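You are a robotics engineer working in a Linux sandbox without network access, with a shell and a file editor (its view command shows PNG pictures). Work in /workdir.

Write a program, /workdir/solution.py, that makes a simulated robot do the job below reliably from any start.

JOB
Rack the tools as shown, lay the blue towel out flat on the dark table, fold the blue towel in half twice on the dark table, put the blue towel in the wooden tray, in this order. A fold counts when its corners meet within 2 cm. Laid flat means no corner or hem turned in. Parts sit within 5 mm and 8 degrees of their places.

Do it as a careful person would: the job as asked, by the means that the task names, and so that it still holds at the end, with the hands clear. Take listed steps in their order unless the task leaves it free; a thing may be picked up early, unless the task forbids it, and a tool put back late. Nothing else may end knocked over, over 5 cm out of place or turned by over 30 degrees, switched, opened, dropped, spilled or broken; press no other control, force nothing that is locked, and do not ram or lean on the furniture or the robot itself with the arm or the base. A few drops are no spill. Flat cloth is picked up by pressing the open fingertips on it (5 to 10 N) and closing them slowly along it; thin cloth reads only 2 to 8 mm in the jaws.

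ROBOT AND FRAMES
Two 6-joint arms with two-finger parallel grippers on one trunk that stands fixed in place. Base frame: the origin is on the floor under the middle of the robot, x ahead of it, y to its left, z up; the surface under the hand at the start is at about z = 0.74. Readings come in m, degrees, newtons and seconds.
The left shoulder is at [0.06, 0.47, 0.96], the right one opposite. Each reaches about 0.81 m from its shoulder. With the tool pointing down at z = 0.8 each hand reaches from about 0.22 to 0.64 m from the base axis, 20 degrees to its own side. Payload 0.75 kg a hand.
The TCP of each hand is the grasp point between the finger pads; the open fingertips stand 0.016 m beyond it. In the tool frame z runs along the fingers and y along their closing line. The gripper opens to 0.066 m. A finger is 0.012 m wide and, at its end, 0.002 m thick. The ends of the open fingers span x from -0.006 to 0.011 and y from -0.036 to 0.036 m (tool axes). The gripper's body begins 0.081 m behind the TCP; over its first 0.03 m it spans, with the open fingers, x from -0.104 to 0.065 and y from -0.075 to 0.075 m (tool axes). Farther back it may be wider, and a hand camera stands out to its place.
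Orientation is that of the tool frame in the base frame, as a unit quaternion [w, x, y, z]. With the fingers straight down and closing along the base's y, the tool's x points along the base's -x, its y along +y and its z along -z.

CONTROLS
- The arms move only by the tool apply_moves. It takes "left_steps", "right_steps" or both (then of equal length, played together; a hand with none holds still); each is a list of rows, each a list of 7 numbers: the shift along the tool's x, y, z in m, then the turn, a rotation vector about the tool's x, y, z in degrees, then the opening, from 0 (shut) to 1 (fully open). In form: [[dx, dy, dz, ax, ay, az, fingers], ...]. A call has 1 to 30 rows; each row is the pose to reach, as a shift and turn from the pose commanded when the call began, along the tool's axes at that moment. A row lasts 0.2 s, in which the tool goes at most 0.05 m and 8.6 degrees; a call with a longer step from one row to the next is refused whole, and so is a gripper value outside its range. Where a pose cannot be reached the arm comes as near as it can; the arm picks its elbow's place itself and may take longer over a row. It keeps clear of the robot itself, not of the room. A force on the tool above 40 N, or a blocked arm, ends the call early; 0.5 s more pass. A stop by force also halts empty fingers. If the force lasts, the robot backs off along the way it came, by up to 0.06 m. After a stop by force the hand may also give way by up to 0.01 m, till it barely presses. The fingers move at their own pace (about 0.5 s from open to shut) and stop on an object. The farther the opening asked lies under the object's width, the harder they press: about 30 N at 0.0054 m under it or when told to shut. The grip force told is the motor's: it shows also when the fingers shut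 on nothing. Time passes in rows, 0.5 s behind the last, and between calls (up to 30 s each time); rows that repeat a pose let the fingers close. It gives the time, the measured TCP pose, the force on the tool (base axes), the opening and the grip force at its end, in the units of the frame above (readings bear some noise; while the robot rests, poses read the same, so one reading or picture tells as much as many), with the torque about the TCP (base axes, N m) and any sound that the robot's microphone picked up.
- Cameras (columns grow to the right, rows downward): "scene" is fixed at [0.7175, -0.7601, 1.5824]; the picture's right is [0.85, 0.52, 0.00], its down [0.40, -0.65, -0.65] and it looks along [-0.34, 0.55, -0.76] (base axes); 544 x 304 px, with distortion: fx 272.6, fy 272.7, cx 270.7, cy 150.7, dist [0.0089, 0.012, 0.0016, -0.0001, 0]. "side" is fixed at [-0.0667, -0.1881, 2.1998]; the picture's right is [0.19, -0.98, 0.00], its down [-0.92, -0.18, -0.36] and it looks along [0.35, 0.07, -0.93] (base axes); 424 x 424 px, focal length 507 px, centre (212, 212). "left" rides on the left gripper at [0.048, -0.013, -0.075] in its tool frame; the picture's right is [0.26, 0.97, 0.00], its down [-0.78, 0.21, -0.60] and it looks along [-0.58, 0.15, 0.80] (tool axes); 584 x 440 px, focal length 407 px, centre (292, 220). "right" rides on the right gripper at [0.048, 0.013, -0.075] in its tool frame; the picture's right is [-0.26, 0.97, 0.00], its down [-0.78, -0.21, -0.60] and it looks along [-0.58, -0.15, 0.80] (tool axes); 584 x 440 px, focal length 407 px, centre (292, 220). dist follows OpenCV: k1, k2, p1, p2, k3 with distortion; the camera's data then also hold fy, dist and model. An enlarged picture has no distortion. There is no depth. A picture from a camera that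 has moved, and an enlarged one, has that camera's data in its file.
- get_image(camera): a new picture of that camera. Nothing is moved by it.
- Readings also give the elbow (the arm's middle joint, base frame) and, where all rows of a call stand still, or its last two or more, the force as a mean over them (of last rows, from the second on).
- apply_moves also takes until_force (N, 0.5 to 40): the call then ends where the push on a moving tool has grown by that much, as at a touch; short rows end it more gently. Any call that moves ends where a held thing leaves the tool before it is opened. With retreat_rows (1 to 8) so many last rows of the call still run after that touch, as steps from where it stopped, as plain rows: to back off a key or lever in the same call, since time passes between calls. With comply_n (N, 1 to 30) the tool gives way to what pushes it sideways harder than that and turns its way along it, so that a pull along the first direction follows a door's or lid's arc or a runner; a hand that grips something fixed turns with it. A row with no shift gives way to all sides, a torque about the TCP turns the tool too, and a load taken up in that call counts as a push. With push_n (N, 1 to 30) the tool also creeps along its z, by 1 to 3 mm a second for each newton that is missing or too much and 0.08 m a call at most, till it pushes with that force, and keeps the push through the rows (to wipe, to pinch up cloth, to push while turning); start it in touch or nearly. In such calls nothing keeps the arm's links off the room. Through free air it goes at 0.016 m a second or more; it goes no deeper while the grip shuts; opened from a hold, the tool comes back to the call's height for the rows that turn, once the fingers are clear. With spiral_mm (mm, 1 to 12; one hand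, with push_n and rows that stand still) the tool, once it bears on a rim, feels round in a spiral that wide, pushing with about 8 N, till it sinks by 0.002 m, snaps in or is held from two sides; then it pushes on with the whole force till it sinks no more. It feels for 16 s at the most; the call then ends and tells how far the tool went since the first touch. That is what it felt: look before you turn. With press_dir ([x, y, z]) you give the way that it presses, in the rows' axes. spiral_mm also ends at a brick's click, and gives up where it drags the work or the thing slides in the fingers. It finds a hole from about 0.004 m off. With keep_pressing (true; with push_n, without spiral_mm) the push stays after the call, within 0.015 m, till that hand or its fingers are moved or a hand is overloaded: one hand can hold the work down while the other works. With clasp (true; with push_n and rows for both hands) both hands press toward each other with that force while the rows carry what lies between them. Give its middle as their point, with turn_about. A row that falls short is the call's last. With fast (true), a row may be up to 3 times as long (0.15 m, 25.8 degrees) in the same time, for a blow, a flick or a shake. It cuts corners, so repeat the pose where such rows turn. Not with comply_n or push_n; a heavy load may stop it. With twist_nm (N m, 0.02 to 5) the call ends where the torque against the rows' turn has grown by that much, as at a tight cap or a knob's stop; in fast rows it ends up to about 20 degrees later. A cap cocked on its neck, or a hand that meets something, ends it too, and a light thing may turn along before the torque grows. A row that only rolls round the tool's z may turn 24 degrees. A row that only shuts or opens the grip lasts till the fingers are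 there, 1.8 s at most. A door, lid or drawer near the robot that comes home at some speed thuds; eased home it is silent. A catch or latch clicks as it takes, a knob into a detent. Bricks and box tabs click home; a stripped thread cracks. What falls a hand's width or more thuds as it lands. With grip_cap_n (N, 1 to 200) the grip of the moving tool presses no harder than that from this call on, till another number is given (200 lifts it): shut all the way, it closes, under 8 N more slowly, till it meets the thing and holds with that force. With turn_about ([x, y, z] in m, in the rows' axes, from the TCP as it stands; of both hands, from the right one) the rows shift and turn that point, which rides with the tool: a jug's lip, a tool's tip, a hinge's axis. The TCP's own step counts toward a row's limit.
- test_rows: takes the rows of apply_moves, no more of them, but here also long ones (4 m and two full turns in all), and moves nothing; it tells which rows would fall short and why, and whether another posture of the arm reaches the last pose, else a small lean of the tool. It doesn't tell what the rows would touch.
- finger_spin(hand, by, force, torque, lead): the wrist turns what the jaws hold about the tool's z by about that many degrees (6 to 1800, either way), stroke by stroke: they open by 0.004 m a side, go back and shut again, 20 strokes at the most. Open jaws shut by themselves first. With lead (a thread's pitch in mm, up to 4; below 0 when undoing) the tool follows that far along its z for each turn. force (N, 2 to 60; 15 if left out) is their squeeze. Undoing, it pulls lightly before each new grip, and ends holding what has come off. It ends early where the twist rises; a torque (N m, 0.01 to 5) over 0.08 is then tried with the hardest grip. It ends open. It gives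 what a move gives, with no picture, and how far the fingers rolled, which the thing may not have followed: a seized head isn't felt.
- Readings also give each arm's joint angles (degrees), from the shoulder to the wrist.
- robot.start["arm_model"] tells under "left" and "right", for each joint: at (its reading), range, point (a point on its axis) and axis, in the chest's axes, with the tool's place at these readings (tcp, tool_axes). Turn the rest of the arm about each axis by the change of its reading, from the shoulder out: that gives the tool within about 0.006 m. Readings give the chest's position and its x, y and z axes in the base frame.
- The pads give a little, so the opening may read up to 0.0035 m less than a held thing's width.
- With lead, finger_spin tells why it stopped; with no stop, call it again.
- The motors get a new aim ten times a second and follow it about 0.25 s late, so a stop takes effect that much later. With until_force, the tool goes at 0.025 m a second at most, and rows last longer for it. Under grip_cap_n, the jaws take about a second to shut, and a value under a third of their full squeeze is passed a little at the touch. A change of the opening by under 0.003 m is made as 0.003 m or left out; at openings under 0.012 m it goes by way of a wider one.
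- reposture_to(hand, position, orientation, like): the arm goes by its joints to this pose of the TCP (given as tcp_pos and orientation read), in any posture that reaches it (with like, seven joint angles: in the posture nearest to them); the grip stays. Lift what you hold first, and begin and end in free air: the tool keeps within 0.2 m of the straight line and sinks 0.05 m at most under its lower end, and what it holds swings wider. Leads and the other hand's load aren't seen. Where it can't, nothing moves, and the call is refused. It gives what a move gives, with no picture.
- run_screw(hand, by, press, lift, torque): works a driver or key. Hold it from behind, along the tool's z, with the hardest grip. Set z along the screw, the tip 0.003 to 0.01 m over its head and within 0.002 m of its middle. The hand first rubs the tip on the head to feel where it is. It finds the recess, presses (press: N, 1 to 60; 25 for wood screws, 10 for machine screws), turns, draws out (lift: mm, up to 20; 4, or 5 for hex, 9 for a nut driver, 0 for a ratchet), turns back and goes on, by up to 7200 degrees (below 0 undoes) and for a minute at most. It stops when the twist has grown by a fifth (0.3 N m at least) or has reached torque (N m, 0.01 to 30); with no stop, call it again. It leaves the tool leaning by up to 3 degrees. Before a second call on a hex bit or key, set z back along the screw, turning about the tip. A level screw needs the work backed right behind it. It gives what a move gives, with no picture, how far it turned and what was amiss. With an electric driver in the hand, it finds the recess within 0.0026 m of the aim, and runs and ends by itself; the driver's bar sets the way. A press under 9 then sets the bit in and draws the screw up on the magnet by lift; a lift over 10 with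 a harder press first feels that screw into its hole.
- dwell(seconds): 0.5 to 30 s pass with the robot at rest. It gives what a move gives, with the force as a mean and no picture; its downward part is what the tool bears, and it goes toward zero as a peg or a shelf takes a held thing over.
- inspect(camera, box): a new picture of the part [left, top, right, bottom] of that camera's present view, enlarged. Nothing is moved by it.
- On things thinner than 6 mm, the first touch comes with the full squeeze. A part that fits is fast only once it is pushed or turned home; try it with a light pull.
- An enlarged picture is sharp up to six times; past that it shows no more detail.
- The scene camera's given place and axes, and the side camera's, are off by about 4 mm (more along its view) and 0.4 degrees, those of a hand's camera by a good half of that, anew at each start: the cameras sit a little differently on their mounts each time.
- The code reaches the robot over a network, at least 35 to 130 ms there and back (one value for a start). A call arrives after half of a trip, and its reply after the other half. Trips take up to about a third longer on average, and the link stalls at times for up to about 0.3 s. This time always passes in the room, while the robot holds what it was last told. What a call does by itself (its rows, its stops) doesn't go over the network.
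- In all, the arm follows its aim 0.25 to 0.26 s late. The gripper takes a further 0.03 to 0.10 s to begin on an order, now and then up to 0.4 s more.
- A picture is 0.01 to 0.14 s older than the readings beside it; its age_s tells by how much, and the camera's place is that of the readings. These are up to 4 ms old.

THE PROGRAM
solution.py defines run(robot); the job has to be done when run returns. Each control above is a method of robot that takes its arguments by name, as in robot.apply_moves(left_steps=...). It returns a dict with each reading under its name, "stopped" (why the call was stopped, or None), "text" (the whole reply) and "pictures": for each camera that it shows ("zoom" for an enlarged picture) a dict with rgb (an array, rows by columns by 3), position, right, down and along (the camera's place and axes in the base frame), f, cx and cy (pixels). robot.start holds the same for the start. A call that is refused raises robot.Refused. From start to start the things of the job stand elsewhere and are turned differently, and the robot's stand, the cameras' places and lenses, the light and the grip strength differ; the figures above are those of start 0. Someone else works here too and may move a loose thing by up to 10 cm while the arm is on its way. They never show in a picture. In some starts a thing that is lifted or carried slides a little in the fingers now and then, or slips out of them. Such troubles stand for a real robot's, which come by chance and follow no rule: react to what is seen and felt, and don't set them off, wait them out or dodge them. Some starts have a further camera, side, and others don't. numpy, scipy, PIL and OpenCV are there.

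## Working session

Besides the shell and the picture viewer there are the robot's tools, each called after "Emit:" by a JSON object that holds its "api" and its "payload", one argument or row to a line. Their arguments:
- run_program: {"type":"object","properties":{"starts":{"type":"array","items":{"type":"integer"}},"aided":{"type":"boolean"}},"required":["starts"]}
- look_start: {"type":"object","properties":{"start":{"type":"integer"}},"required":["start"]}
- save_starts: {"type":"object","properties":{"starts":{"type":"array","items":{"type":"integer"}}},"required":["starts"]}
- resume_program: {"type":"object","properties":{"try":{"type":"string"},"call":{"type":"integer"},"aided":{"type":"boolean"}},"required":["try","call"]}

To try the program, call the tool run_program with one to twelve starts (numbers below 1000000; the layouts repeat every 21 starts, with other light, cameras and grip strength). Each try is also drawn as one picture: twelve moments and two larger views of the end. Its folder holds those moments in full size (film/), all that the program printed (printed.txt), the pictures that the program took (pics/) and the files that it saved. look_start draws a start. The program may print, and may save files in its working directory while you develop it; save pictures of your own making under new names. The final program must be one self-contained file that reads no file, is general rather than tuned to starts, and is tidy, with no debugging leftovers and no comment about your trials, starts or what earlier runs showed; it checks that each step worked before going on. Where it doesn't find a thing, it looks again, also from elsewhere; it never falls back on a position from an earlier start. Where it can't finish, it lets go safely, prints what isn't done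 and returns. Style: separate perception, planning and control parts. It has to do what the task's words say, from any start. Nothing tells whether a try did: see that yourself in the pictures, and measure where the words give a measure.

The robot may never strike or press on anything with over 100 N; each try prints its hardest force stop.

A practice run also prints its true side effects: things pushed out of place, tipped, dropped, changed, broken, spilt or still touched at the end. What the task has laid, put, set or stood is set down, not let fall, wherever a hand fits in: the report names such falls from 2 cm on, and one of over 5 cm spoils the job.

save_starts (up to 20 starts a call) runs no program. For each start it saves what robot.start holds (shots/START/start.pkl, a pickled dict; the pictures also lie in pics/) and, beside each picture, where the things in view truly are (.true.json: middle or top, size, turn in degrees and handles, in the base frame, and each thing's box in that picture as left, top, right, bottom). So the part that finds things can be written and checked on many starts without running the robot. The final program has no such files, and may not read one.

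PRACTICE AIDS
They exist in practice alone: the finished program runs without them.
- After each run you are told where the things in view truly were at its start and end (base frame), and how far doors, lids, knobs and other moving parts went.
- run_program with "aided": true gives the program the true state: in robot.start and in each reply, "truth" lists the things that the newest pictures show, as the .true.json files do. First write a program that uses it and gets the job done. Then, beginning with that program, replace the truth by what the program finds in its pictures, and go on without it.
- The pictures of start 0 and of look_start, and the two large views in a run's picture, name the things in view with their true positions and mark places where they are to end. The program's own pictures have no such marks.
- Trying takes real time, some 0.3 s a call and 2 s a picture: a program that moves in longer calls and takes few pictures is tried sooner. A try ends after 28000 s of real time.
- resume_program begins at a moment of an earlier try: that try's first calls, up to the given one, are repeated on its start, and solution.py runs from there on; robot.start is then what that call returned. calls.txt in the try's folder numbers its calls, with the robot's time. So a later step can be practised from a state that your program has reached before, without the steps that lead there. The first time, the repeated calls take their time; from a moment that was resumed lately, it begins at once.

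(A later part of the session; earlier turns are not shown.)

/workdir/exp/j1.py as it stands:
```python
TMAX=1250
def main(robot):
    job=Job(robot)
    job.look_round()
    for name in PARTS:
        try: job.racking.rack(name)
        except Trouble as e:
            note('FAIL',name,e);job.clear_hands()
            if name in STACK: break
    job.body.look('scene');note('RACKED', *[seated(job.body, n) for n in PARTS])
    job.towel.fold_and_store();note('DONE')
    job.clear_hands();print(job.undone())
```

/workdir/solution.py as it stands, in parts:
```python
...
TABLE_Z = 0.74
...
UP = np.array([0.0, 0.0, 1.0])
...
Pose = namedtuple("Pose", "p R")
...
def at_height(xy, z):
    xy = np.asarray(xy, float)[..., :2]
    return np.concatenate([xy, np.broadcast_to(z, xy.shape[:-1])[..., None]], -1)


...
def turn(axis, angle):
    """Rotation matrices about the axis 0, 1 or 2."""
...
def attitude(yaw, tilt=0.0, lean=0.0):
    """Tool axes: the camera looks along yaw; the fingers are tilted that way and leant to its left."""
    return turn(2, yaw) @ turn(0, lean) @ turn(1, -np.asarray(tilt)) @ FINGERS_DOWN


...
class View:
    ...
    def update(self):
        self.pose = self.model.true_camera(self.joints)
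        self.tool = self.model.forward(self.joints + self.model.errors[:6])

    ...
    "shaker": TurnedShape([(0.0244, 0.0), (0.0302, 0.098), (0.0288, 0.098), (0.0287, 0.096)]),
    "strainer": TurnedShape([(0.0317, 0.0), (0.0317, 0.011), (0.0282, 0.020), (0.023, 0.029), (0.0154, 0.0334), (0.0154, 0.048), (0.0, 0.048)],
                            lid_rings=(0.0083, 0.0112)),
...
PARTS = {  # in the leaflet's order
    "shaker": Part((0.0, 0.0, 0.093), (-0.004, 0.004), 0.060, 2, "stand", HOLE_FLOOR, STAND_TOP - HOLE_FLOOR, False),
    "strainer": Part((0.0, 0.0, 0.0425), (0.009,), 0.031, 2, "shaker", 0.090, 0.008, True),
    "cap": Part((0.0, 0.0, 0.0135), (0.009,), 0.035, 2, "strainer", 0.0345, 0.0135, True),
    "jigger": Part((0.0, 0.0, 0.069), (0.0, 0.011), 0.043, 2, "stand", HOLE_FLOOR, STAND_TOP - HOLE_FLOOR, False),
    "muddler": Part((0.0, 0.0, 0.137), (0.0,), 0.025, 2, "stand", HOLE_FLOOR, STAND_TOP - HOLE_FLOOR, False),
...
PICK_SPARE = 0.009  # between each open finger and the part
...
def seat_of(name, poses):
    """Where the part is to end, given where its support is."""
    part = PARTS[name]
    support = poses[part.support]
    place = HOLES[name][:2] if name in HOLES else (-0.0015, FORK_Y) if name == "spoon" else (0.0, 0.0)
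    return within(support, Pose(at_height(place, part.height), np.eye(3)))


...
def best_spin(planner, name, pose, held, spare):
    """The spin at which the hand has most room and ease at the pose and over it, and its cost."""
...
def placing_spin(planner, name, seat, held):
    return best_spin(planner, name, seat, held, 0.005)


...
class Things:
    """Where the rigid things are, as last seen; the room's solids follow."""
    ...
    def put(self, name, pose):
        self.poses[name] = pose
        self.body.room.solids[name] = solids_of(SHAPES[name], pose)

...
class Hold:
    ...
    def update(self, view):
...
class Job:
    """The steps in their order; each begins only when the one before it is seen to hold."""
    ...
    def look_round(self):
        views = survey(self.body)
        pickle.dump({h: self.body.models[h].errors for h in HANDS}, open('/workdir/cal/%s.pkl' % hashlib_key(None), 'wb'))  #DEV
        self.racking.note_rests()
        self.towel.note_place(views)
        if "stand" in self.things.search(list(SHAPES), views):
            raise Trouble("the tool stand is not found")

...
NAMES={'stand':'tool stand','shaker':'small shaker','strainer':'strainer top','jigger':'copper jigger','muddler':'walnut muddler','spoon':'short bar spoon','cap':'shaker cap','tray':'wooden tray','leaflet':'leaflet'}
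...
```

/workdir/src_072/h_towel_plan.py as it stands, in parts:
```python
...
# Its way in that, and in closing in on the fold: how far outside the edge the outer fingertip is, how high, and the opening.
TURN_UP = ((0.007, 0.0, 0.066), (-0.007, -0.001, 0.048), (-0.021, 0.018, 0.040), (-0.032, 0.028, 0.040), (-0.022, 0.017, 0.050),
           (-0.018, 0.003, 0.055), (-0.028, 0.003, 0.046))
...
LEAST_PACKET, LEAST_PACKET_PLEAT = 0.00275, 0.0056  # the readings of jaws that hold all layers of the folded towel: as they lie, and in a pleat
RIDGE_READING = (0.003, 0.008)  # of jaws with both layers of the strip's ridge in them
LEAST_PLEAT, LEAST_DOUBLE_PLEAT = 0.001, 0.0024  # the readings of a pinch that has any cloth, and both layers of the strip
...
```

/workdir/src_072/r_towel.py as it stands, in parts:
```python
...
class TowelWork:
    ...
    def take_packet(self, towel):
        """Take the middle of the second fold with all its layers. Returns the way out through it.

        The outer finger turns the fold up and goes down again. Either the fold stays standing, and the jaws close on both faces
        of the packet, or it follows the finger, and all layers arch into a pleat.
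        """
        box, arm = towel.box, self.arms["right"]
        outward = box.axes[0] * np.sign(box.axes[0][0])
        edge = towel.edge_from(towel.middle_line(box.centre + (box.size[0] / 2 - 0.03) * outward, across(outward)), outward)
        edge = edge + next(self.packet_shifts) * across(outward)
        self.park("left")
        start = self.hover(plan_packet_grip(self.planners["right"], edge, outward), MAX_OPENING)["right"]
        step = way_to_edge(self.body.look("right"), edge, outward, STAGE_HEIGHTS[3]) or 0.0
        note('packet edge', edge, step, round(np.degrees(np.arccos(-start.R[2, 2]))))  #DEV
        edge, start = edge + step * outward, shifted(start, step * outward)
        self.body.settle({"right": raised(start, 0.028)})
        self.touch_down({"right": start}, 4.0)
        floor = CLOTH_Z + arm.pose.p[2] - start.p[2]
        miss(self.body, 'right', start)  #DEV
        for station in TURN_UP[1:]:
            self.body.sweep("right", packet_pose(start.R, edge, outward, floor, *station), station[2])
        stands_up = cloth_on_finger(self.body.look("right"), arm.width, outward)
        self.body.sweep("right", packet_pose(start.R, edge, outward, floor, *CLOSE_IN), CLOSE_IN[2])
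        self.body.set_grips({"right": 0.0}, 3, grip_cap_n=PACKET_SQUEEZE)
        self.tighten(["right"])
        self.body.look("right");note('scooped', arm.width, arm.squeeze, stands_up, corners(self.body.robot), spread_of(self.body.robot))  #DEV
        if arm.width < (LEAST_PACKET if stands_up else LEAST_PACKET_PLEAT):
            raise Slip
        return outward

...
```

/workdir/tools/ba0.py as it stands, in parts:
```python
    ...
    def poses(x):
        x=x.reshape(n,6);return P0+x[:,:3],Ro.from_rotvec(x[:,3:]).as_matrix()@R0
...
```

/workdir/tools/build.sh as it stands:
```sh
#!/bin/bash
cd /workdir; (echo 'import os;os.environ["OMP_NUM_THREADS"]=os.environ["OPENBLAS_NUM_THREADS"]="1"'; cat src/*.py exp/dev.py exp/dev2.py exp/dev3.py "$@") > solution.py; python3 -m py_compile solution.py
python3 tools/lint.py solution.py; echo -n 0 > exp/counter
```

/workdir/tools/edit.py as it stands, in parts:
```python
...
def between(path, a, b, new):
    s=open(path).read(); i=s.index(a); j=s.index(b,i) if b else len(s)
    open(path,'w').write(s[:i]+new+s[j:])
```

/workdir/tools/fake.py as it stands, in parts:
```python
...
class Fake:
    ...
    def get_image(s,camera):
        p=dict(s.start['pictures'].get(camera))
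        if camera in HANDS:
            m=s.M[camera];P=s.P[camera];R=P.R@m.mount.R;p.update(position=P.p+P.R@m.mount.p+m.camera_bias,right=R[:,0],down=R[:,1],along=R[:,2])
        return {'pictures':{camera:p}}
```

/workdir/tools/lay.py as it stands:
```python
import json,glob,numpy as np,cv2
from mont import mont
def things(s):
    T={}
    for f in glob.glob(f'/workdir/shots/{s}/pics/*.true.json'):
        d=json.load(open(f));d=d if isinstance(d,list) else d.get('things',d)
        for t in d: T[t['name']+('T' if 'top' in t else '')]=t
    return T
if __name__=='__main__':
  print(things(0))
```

```bash
cd /workdir; tools/e.sh <<'EOF'
between('src/h_towel_plan.py','TURN_UP = (','RIDGE_READING =','''TURN_UP = ((0.007, 0.0, 0.066), (-0.007, -0.001, 0.048), (-0.021, 0.018, 0.040), (-0.032, 0.028, 0.040), (-0.027, 0.003, 0.048))
CLOSE_IN = (-0.034, 0.006, 0.014)
# The readings of jaws that hold all layers of the folded towel: as they lie, and in a pleat. Wider jaws are wedged on a hump.
LEAST_PACKET, LEAST_PACKET_PLEAT, MOST_PACKET = 0.00275, 0.0056, 0.0092
''')
sub('src/r_towel.py','if arm.width < (LEAST_PACKET if stands_up else LEAST_PACKET_PLEAT):','if not (LEAST_PACKET if stands_up else LEAST_PACKET_PLEAT) <= arm.width <= MOST_PACKET:')
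EOF
sed -n 5,14p src/h_towel_plan.py; sed -n 498,516p src_070/r_towel.py; sed -n 40,135p src/q_rack.py | grep -v "#DEV"; sed -n 198,246p src/q_rack.py| grep -v "#DEV"; cat tools/rsmoke.py
```

```text
PINCH_OPENING = 0.056
PACKET_LEAN = 11.0  # of the hand that turns up the second fold, toward its outer finger
# Its way in that, and in closing in on the fold: how far outside the edge the outer fingertip is, how high, and the opening.
TURN_UP = ((0.007, 0.0, 0.066), (-0.007, -0.001, 0.048), (-0.021, 0.018, 0.040), (-0.032, 0.028, 0.040), (-0.027, 0.003, 0.048))
CLOSE_IN = (-0.034, 0.006, 0.014)
# The readings of jaws that hold all layers of the folded towel: as they lie, and in a pleat. Wider jaws are wedged on a hump.
LEAST_PACKET, LEAST_PACKET_PLEAT, MOST_PACKET = 0.00275, 0.0056, 0.0092
RIDGE_READING = (0.003, 0.008)  # of jaws with both layers of the strip's ridge in them
LEAST_PLEAT, LEAST_DOUBLE_PLEAT = 0.001, 0.0024  # the readings of a pinch that has any cloth, and both layers of the strip
FIRST_FOLD_X = 0.445
        step = way_to_edge(self.body.look("right"), edge, outward, STAGE_HEIGHTS[3]) or 0.0
        note('packet edge', edge, step, round(np.degrees(np.arccos(-start.R[2, 2]))))  #DEV
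        edge, start = edge + step * outward, shifted(start, step * outward)
        self.body.settle({"right": raised(start, 0.028)})
        self.touch_down({"right": start}, 4.0)
        floor = CLOTH_Z + arm.pose.p[2] - start.p[2]
        miss(self.body, 'right', start)  #DEV
        for station in TURN_UP[1:]:
            self.body.sweep("right", packet_pose(start.R, edge, outward, floor, *station), station[2])
            if station[0] < -.025: self.body.look("right")  #DEV
        self.body.set_grips({"right": 0.0}, 3, grip_cap_n=PACKET_SQUEEZE)
        self.tighten(["right"])
        self.body.look("right");note('scooped', arm.width, arm.squeeze, corners(self.body.robot), spread_of(self.body.robot))  #DEV
        if not PACKET_READING[0] < arm.width < PACKET_READING[1]:
            raise Slip
        return outward

    def find_tray(self):
        """The inside of the tray, from a new look at it."""
    def note_rests(self):
        """Each hand is to wait where it is now while the other one works."""
        self.rests = {hand: arm.command for hand, arm in self.arms.items()}

    def check_grip(self, hand, name):
        if not 0.55 * PARTS[name].width < self.arms[hand].width < PARTS[name].width + 0.006:
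            raise Slip

    def hover(self, hand, tool, opening):
        self.body.travel({hand: self.body.models[hand].inverse(tool)}, hold=2, grips={hand: opening}, gap=0.02,
                         opening=max(opening, self.arms[hand].width))

    def rise(self, hand, height):
        """Go plumb up, as far as the joints allow of this height."""
        arm = self.arms[hand]
        ease = arm.model.ease(arm.model.straight(arm.joints, raised(arm.pose, height)))
        self.body.steer({hand: raised(arm.pose, height * np.cumprod(ease[1:] > min(ease[0], 0.0) - 1.0).mean())})

    def sight(self, name, view, shift):
        """Note the standing thing's place afresh from this view."""
        found = align_part(SHAPES[name], self.poses[name], view, shift)
        if found.fit < min(LEAST_FIT[name], 0.3):
            raise Slip
        if self.askew:
            self.move_stand(within(found.pose, relative(self.poses[name], self.poses["stand"])))
        self.things.put(name, found.pose)

    def look_past(self, hold, update=True):
        """A view from the hand, with its part marked as blocking it; first see how that lies in the fingers now."""
        self.check_grip(hold.hand, hold.name)
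        view = self.body.look(hold.hand)
        if update and PARTS[hold.name].free_axis == 2:
            hold.update(view)
        self.planners[hold.hand].load = load_of(hold.name, hold.held)
        view.hide(outline_of(hold.shape, within(view.tool, hold.held)), 3)
        return view

    def pick(self, name, move):
        """Take the part from where it stands, and lift it."""
        hand, part, arm = move.hand, PARTS[name], self.arms[move.hand]

        def grasp():
            return tool_for(name, self.poses[name], move.held, move.spin)

        self.hover(hand, raised(grasp(), HOVER + 0.01), opening_for(name, PICK_SPARE))
        self.sight(name, self.body.look(hand), 0.004)
        entry = TIP_LENGTH - (move.held.p + move.held.R @ part.pivot)[2] + SHAPES[name].height - part.pivot[2] + 0.002
        self.body.steer({hand: raised(grasp(), entry + 0.016)})
        self.sight(name, self.body.look(hand), 0.002)
        self.body.home_in(hand, raised(grasp(), entry), (arm.width - part.width) / 4)
        if self.body.sink(hand, grasp(), 4.5)[0] > 0.004:
            self.rise(hand, HOVER)
            raise Slip
        self.body.set_grips({hand: part.width + 0.002}, grip_cap_n=NO_CAP)
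        self.body.set_grips({hand: 0.0})
        self.check_grip(hand, name)
        held = relative(arm.pose, self.poses[name])
        hold = self.hold = Hold(name, move, Pose(held.p - [0.0, (held.p + held.R @ part.pivot)[1], 0.0], held.R), self.poses[name], self.body.look(hand))
        self.things.forget(name)
        if name == "spoon":
            self.body.room.solids.setdefault("spoon rest", [Solid(hold.origin.p, TABLE_Z + REST_TOP, (0.05, 0.016), bearing(hold.origin.R[:, 0]))])
        self.rise(hand, HOVER)
        self.look_past(hold)

    def move_stand(self, pose):
        """Note a new place of the stand, with what is in it."""
        before = self.poses["stand"]
        for name in ["stand"] + self.racked:
            self.things.put(name, within(pose, relative(before, self.poses[name])))

    def follow_stand(self, view):
        """Note the stand's place afresh if the view shows it clearly. Returns False if it is plainly not there."""
        for name in self.racked:
            view.hide(outline_of(SHAPES[name], self.poses[name]), 3)
        shown = view.sees(outline_of(SHAPES["stand"], self.poses["stand"])).sum()
        found = align_standing(SHAPES["stand"], self.poses["stand"], [view], 0.0012)
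        if found.fit > 0.6 and shown > 15:
            self.move_stand(found.pose)
        return found.fit > 0.3 or shown < 60

    def find_stand(self):
        """Look for the stand round its last place."""
        group = {name: self.poses[name] for name in ["stand"] + self.racked}
        for name in self.racked:
            self.things.forget(name)
        found = self.things.relocate("stand", group["stand"].p, 0.16 * bool(self.racked)) and self.poses["stand"]
        self.poses.update(group)
        self.move_stand(found or group["stand"])

    def side_view(self, name):
        """An enlarged view of the part's seat from the idle hand; None if that cannot see it."""
            seen = self.back_off(hold, abs(left - part.depth) < 0.005)
        return False

    def put_back(self, hold):
        """Stand the held part where it was taken from."""
        tool = tool_for(hold.name, hold.origin, hold.held, hold.spin)
        self.stand_back(OTHER[hold.hand])
        self.hover(hold.hand, raised(tool, HOVER), 0.0)
        self.body.steer({hold.hand: raised(tool, 0.008)})
        self.body.sink(hold.hand, tool, 3.0, 0.02)
        self.body.set_grips({hold.hand: PARTS[hold.name].width + 0.003}, 4)
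        self.let_go(hold)
        self.things.put(hold.name, hold.origin)

    def has_lost_part(self):
        return self.hold is not None and self.arms[self.hold.hand].width < 0.3 * PARTS[self.hold.name].width

    def free_hand(self):
        """If a part is still in the fingers, put it back."""
        if self.has_lost_part():
            self.let_go(self.hold)
        elif self.hold is not None:
            self.put_back(self.hold)

    def stand_back(self, hand):
        if np.abs(self.arms[hand].command - self.rests[hand]).max() > 2.0:
            self.body.travel({hand: self.rests[hand]})

    def let_go(self, hold):
        self.planners[hold.hand].load, self.hold = np.zeros((0, 4)), None
        self.body.set_grips({hold.hand: opening_for(hold.name, 0.005)})
        self.rise(hold.hand, HOVER + 0.01)

    def is_seated(self, name, hand):
        """Whether the part shows at its seat, from where the hand is or else from a better place.

        The spoon's forks do not guide it lengthwise, so it is measured more strictly, in a view that shows the stand as well.
        """
        self.things.put(name, seat_of(name, self.poses))
        self.racked.append(name)
        lying, self.askew = PARTS[name].free_axis != 2, False
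        for pitch in (None, 10.0, 25.0)[lying:]:
            view = self.body.look(hand) if pitch is None else self.things.view_of(self.poses[name].p, 0.24, pitch)
            if view is None:
                continue
            shown = Slice(SHAPES[name], TABLE_Z + STAND_TOP - self.poses[name].p[2], 1.0)
            found = align_part(SHAPES[name], self.poses[name], view, 0.002) if lying else align_standing(shown, self.poses[name], [view], 0.002)
            if pitch is not None:
                self.follow_stand(view)
import sys,os,traceback
from fake import Fake
from lay import things
import numpy as np
for n in map(int,sys.argv[1:]):
    d=f'/tmp/smoke_start{n}';os.makedirs(d,exist_ok=True);os.chdir(d)
    g={'__name__':'sol'};exec(compile(open('/workdir/solution.py').read(),'solution.py','exec'),g);globals().update({k:v for k,v in g.items() if k not in ('__name__','sys','os','n')})
    for k in ('told','seated','offset','corners'): g[k]=lambda *a:''
    g['align_standing']=g['align_end']=lambda s,p,*a,**k:Sighting(p,.9);g['align_held']=lambda s,h,*a:Sighting(h,.9);g['calibrate']=lambda *a:0;g['free_width']=lambda v:.8;g['hashlib_key']=lambda r:'999999'
    F=Fake(n);F.truth={};F.inspect=lambda camera,box:{'pictures':{'zoom':F.get_image(camera)['pictures'][camera]}};T=things(n%21);T.update(things(n%21+21) if n%21<19 else {})
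    def seek(s,name,views,area,floor=0):
        t=T.get(NAMES[name])
        if t: s.put(name,Pose(at_height(t['centre'][:2],TABLE_Z),turn(2,t['yaw'])))
        return True
    Things.seek=seek;job=Job(F);job.look_round();K=job.racking;cnt=[0]
    s0=Body.sink
    def sink(s,h,goal,force,beyond=0.):
        r=s0(s,h,goal,force,beyond)
        if beyond==.01:
            cnt[0]+=1
            if cnt[0]<=7: return PARTS[K.hold.name].depth,False
            return 0.,True
        return 0.,False
    Body.sink=sink
    ap=g['align_part'];k=[0]
    def align_part(sh,p,v,shift):
        f=ap(sh,p,v,shift)
        if sh.red_spot is not None and 'spoon' in K.racked and k[0]<2: k[0]+=1;print('askew');return Sighting(Pose(f.pose.p+.007*(k[0]==1)*p.R[:,0],p.R),.9)
        return f
    g['align_part']=align_part
    for name in PARTS:
        F.thick=PARTS[name].width;K.rack(name);print(name,round(F.t))
    job.clear_hands();print(job.undone())
```

```bash
cd /workdir; awk '/RACK jigger/{f=1} f' runs/070_start118/o.txt | head -48 | cut -c1-230; grep -i "RACKED\|FAIL" runs/070_start118/o.txt | cut -c1-300; grep -h "RACK jigger" runs/07[012]*/o.txt | awk '{print $6,$7,$8,$9,$10}' | sort | uniq -c | sort -k4 -n | tail -12; sed -n 135,198p src/q_rack.py | grep -v "#DEV"
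```

```text
[155 188s] == RACK jigger left 0.0 11.4 tilt 54
[156 191s]    ! {'left hand out of reach, approached as far as the arm can': "row 9 (row 9: the arm can't take that pose from this posture; short by 0.032 m and 5.0 degrees)"}
[157 191s] sight jigger 0.0 [-0.0006  0.0002  0.    ]
[157 191s] SLIP ~~~~~~~~~~^^^^^^^^^^^^^^^^^^^^^^^^^^^^^^^^^^^ 0.0612 {'name': 'copper jigger', 'centre': [0.409, 0.472, 0.776], 'size': [0.044, 0.044, 0.073], 'yaw': 153.0, 'tilt': 0, 'foot_top_z': [0.74, 0.813]}
[162 198s] seek jigger (np.float64(1.03), array([0.4084, 0.4676, 0.74  ]))
[162 198s] == RACK jigger left 0.0 11.4 tilt 54
[164 202s] sight jigger 0.8 [0.8133 0.9635 0.    ]
[166 203s] sight jigger 1.09 [-0.7163 -0.5751  0.    ]
[167 204s]   miss [ 0.8 -0.6  0.3] [ 0.2 -0.2  0.2] F [-2.  0.  3.] 
[168 206s]   miss [ 0.4  0.1 -0. ] [0.2 0.2 0.1] F [-3. -1.  3.] 
[169 206s]   miss [ 0.8  0.6 10.8] [-0.1 -0.2 -0.1] F [-1. -0.  3.] push 0
[170 207s]   miss [0.4 0.4 5.6] [-0.2  0.1  0.2] F [-1.  1.  3.] push 0
[171 208s]   miss [-0.3  0.  -0.3] [-0.2  0.1  0.1] F [-3. -0.  3.] push 0
[174 211s] gripped 0.0411 fit 0.40 [-1.6  0.   0.6] est-true [-3.5 -1.8 -0.5] tilt 0.0/3
[176 213s] held 0.40 0.36 0.38
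[178 218s] held 0.40 0.49 0.97 [ 0.2 -0.  -1.3] [0. 1. 0.] est-true [-10.4  -9.1  -2.3] tilt 2.2/2
[178 218s] stand 0.00 0 [-0.  0.  0.] est-true [-3.8 -6.9  0.5] tilt 0.0/0
[180 219s] stand 0.00 0 [-0.  0.  0.] est-true [-3.8 -6.9  0.5] tilt 0.0/0
[181 220s]   miss [ 1.3 -0.9  2. ] [-0.3 -0.1 -0.1] F [ 1. -1.  0.] 
[182 221s]   miss [-0.3  0.4  0.3] [-0.2  0.1 -0.1] F [ 1. -3.  1.] 
[183 221s] above [1.4 5.6] foot 0.779 tilt 1
[184 222s]   miss [ 0.6 -0.  21.9] [ 0.2  0.1 -0. ] F [-6.  8.  0.] push 0
[185 224s]    ! {'stopped': 'stopped in row 2 (left hand): the held thing left the tool; the commanded pose is now the measured one'}
[185 224s]   miss [-0.1  0.2 17.1] [ 0.1 -0.1 -0.1] F [-1.  2.  0.] push 0
[186 224s] in 17.1 False [-15.4  18.4] foot 0.772 tilt 2
[187 226s] SLIP ~~~~~~~~~~~~~~~^^^^^^^^^^^^^^^^^^^^^^ 0.0 {'name': 'copper jigger', 'centre': [0.606, 0.133, 0.808], 'size': [0.044, 0.044, 0.073], 'yaw': 110.0, 'tilt': 0, 'foot_top_z': [0.772, 0.845]}
[192 233s] seek jigger (np.float64(0.36), array([0.6932, 0.0956, 0.74  ]))
[192 233s] seek jigger (np.float64(0.36), array([0.6933, 0.0956, 0.74  ]))
[194 238s] seek jigger (np.float64(0.23), array([0.6028, 0.2983, 0.74  ]))
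[194 238s] seek jigger (np.float64(0.36), array([0.6933, 0.0956, 0.74  ]))
[196 242s] seek jigger (np.float64(0.14), array([0.4693, 0.5712, 0.74  ]))
[196 242s] seek jigger (np.float64(0.36), array([0.6933, 0.0956, 0.74  ]))
[198 246s] seek jigger (np.float64(0.65), array([0.6783, 0.0213, 0.74  ]))
[202 254s] seek jigger (np.float64(0.09), array([0.6936, 0.0928, 0.74  ]))
[202 254s] seek jigger (np.float64(0.2), array([0.6226, 0.1815, 0.74  ]))
[204 259s] seek jigger (np.float64(0.28), array([0.6391, 0.281 , 0.74  ]))
[204 259s] seek jigger (np.float64(0.2), array([0.6226, 0.1815, 0.74  ]))
[206 263s] seek jigger (np.float64(0.14), array([0.4691, 0.5715, 0.74  ]))
[206 263s] seek jigger (np.float64(0.2), array([0.6226, 0.1815, 0.74  ]))
[208 267s] seek jigger (np.float64(0.68), array([0.6787, 0.0209, 0.74  ]))
[212 274s] seek jigger (np.float64(0.09), array([0.6939, 0.0926, 0.74  ]))
[212 274s] seek jigger (np.float64(0.19), array([0.6203, 0.1824, 0.74  ]))
[214 279s] seek jigger (np.float64(0.27), array([0.6382, 0.2813, 0.74  ]))
[214 279s] seek jigger (np.float64(0.19), array([0.6203, 0.1824, 0.74  ]))
[216 283s] seek jigger (np.float64(0.21), array([0.6812, 0.3382, 0.74  ]))
[216 283s] seek jigger (np.float64(0.19), array([0.6203, 0.1824, 0.74  ]))
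[218 288s] seek jigger (np.float64(0.7), array([0.6783, 0.0215, 0.74  ]))
[222 295s] seek jigger (np.float64(0.08), array([0.6941, 0.0926, 0.74  ]))
[246 349s] FAIL jigger the jigger cannot be brought to its place
[318 427s] RACKED [2.2 1.8] foot 0.748 tilt 0 [2.2 1.8] foot 0.838 tilt 0 [2.2 1.8] foot 0.872 tilt 0 [-17.   15.9] foot 0.772 tilt 0 [ 2.3 -0.7] foot 0.748 tilt 0 [3.5 2. ] foot 0.779 tilt 0 yaw 0
      1 left -45.0 2.1 tilt 18
      1 left -15.0 2.2 tilt 24
      1 left -45.0 2.4 tilt 24
      2 left -37.5 2.4 tilt 24
      1 left -60.0 2.6 tilt 24
      1 left -67.5 2.6 tilt 24
      1 left -60.0 2.7 tilt 24
      1 left -67.5 3.1 tilt 24
      2 left -67.5 4.1 tilt 36
      1 left -82.5 5.4 tilt 36
      1 left -82.5 6.0 tilt 36
      2 left 0.0 11.4 tilt 54
        """An enlarged view of the part's seat from the idle hand; None if that cannot see it."""
        hand, rim = OTHER[self.hold.hand], raised(seat_of(name, self.poses), PARTS[name].depth).p
        if self.watch_box is None:
            view = self.things.view_of(rim, 0.26, 55.0, hands=[hand], subject=below(name) + ("stand",))
            if view is None:
                return None
            self.watch_box = view.box_round(rim + 0.01 * UP, 0.06)
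        view = self.body.look(hand, self.watch_box)
        for other in set(self.racked) - set(below(name)):
            if length((self.poses[other].p - view.pose.p)[:2]) < length((rim - view.pose.p)[:2]):
                view.hide(outline_of(SHAPES[other], self.poses[other]), 3)
        return view

    def back_off(self, hold, on_rim):
        """Lift a part that does not go in. Returns whether it was seen how far off it stood, and its hold put right by that."""
        name, arm, part = hold.name, self.arms[hold.hand], PARTS[hold.name]
        tool, touching = arm.pose, on_rim and part.free_axis == 2 and self.side_view(name)
        seat = seat_of(name, self.poses)
        self.rise(hold.hand, seat.p[2] + part.depth + 0.033 - within(tool, hold.held).p[2])
        self.look_past(hold)
        if not touching:
            return False
        clear = self.side_view(name)
        clear.hide(outline_of(hold.shape, within(arm.pose, hold.held)), 6)
        support = align_end(SHAPES[part.support], self.poses[part.support], clear, top=True)
        skew = seat_of(name, {part.support: support.pose}).p - seat.p
        expected = within(tool, hold.held)
        hide_edges_of(touching, clear)
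        foot = align_end(hold.shape, Pose(at_height(expected.p + skew, seat.p[2] + part.depth), expected.R), touching, top=False)
        if min(support.fit, foot.fit) < 0.28:
            return False
        hold.held = relative(tool, Pose(foot.pose.p - skew, expected.R))
        return True

    def insert(self, hold):
        """Bring the held part over its seat, and down into it. Returns whether it has gone home."""
        name, hand, part = hold.name, hold.hand, PARTS[hold.name]

        def home(shift=(0.0, 0.0)):
            seat = seat_of(name, self.poses)
            return tool_for(name, Pose(seat.p + at_height(shift, 0.0), seat.R), hold.held, spin)

        for _ in range(3):
            spin = placing_spin(self.planners[hand], name, seat_of(name, self.poses), hold.held)[0]
            self.hover(hand, raised(home(), part.depth + 0.033), 0.0)
            if self.follow_stand(self.look_past(hold)):
                break
            self.find_stand()
        self.body.steer({hand: raised(home(), part.depth + 0.018)})
        self.follow_stand(self.look_past(hold, update=False))
        seen, self.watch_box = True, None
        for count, shift in enumerate(SEAT_SEARCH):
            shift = shift * (0.3 if seen else 1.0) * (count > seen)
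            self.body.home_in(hand, raised(home(shift), part.depth), 0.0008)
            self.check_grip(hand, name)
            left, click = self.body.sink(hand, home(shift), 4.0 + 3.0 * count * part.clicks + 2.0 * (part.free_axis != 2), 0.01)
            if part.clicks and not click and left < 0.6 * part.depth:
                left, click = self.body.sink(hand, home(shift), min(18.0 + 5.0 * count, 28.0), 0.008)
            if click or (not part.clicks and left < 0.45 * min(part.depth, 0.011)):
                return True
            seen = self.back_off(hold, abs(left - part.depth) < 0.005)
```

```bash
cd /workdir; tools/build.sh exp/j1.py; cd tools; cat > jig.py <<'EOF'
import sys,os,traceback
from fake import Fake
from lay import things
import numpy as np
n=13
d=f'/tmp/smoke_start{n}';os.makedirs(d,exist_ok=True);os.chdir(d)
g={'__name__':'sol'};exec(compile(open('/workdir/solution.py').read(),'solution.py','exec'),g);globals().update({k:v for k,v in g.items() if k not in ('__name__','sys','os','n')})
for k in ('told','seated','offset','corners'): g[k]=lambda *a:''
g['calibrate']=lambda *a:0;g['hashlib_key']=lambda r:'999999'
F=Fake(n);F.truth={};F.inspect=lambda camera,box:{'pictures':{'zoom':F.get_image(camera)['pictures'][camera]}};T=things(n%21);T.update(things(n%21+21) if n%21<19 else {})
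def seek(s,name,views,area,floor=0):
    t=T.get(NAMES[name])
    if t: s.put(name,Pose(at_height(t['centre'][:2],TABLE_Z),turn(2,t['yaw'])))
    return True
Things.seek=seek;job=Job(F);job.look_round();K=job.racking
for name in ('shaker','strainer','cap'): K.things.put(name,seat_of(name,K.poses))
for dx,dy in ((0,0),(-.004,-.007)):
  seat=seat_of('jigger',K.poses);seat=Pose(seat.p+[dx,dy,0],seat.R);print(seat.p,K.poses['jigger'].p)
  for hand,pl in K.planners.items():
    for beyond in (0,.011):
      for tilt in range(30,75,6):
        R=attitude(0,tilt).T;held=Pose(beyond*UP-R@PARTS['jigger'].pivot,R)
        a=placing_spin(pl,'jigger',seat,held);b=best_spin(pl,'jigger',K.poses['jigger'],held,PICK_SPARE)
        c=best_spin(pl,'jigger',Pose(np.array([.42,.06,.74]),np.eye(3)),held,PICK_SPARE)
        print(hand,beyond,tilt,'place %.0f %.1f'%a,'pick %.0f %.1f'%b,'relay %.0f %.1f'%c)
EOF
timeout 100 python jig.py
```

```text
[0.6015 0.1092 0.748 ] [0.41  0.472 0.74 ]
left 0 30 place 75 8307.5 pick 165 0.6 relay -60 0.2
left 0 36 place 82 4570.1 pick 150 0.6 relay -22 0.4
left 0 42 place 82 4649.9 pick 142 0.7 relay -8 0.5
left 0 48 place 82 5027.7 pick -142 0.0 relay 15 0.6
left 0 54 place 82 4570.4 pick -150 0.0 relay 22 0.6
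left 0 60 place 82 3241.9 pick -150 0.0 relay -45 0.0
left 0 66 place 82 1950.0 pick -128 0.0 relay -45 0.0
left 0 72 place 82 5426.0 pick -180 0.0 relay -60 0.0
left 0.011 30 place 75 2256.2 pick -112 0.5 relay -38 0.1
left 0.011 36 place 82 2709.5 pick -98 0.6 relay -22 0.4
left 0.011 42 place 82 8.5 pick -90 0.7 relay -8 0.5
left 0.011 48 place 82 7.2 pick -165 0.0 relay 8 0.6
left 0.011 54 place 82 6.4 pick -150 0.0 relay 30 0.6
left 0.011 60 place 82 6.1 pick -158 0.0 relay -45 0.0
left 0.011 66 place 82 6.0 pick -128 0.0 relay -45 0.0
left 0.011 72 place 82 5314.1 pick -180 0.2 relay -52 0.6
right 0 30 place 105 19015.6 pick -82 19015.6 relay 52 0.0
right 0 36 place 98 19015.7 pick -82 19015.6 relay 52 0.0
right 0 42 place 90 19015.7 pick -82 19015.6 relay 38 0.3
right 0 48 place 105 19015.8 pick -82 19015.6 relay 22 0.4
right 0 54 place 105 19015.6 pick -82 19015.6 relay 8 0.9
right 0 60 place 90 19015.8 pick -82 19015.6 relay 68 1.1
right 0 66 place 128 19015.9 pick -82 19015.6 relay 45 0.1
right 0 72 place 30 19016.1 pick -98 19015.9 relay 52 0.0
right 0.011 30 place 105 19015.6 pick -82 19015.6 relay 52 0.0
right 0.011 36 place 105 19015.6 pick -82 19015.6 relay 52 0.0
right 0.011 42 place 105 19015.6 pick -82 19015.6 relay 38 0.3
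right 0.011 48 place 105 19015.6 pick -82 19015.6 relay 22 0.4
right 0.011 54 place 105 19015.6 pick -82 19015.6 relay 105 0.8
right 0.011 60 place 112 19015.8 pick -82 19015.6 relay 68 1.0
right 0.011 66 place 105 12944.9 pick -82 19015.6 relay 45 0.1
right 0.011 72 place 105 10950.8 pick -82 19015.6 relay 52 0.0
[0.5975 0.1022 0.748 ] [0.41  0.472 0.74 ]
left 0 30 place 75 2844.9 pick 165 0.6 relay -60 0.2
left 0 36 place 75 1496.2 pick 150 0.6 relay -22 0.4
left 0 42 place 82 9.2 pick 142 0.7 relay -8 0.5
left 0 48 place 82 7.5 pick -142 0.0 relay 15 0.6
left 0 54 place 82 6.4 pick -150 0.0 relay 22 0.6
left 0 60 place 82 1267.7 pick -150 0.0 relay -45 0.0
left 0 66 place 82 2809.8 pick -128 0.0 relay -45 0.0
left 0 72 place 82 4898.5 pick -180 0.0 relay -60 0.0
left 0.011 30 place 75 9.0 pick -112 0.5 relay -38 0.1
left 0.011 36 place 68 5.0 pick -98 0.6 relay -22 0.4
left 0.011 42 place 75 4.7 pick -90 0.7 relay -8 0.5
left 0.011 48 place 75 3.8 pick -165 0.0 relay 8 0.6
left 0.011 54 place 75 3.5 pick -150 0.0 relay 30 0.6
left 0.011 60 place 75 3.8 pick -158 0.0 relay -45 0.0
left 0.011 66 place 82 1406.4 pick -128 0.0 relay -45 0.0
left 0.011 72 place 82 4688.4 pick -180 0.2 relay -52 0.6
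right 0 30 place 105 19015.6 pick -82 19015.6 relay 52 0.0
right 0 36 place 105 19015.6 pick -82 19015.6 relay 52 0.0
right 0 42 place 90 19015.7 pick -82 19015.6 relay 38 0.3
right 0 48 place 105 19015.7 pick -82 19015.6 relay 22 0.4
right 0 54 place 105 19015.6 pick -82 19015.6 relay 8 0.9
right 0 60 place 105 19015.7 pick -82 19015.6 relay 68 1.1
right 0 66 place 105 18464.7 pick -82 19015.6 relay 45 0.1
right 0 72 place 105 13186.0 pick -98 19015.9 relay 52 0.0
right 0.011 30 place 105 19015.6 pick -82 19015.6 relay 52 0.0
right 0.011 36 place 105 19015.6 pick -82 19015.6 relay 52 0.0
right 0.011 42 place 105 19015.6 pick -82 19015.6 relay 38 0.3
right 0.011 48 place 105 19015.6 pick -82 19015.6 relay 22 0.4
right 0.011 54 place 105 19015.6 pick -82 19015.6 relay 105 0.8
right 0.011 60 place 105 11727.5 pick -82 19015.6 relay 68 1.0
right 0.011 66 place 105 7762.0 pick -82 19015.6 relay 45 0.1
right 0.011 72 place 105 10685.0 pick -82 19015.6 relay 52 0.0
```

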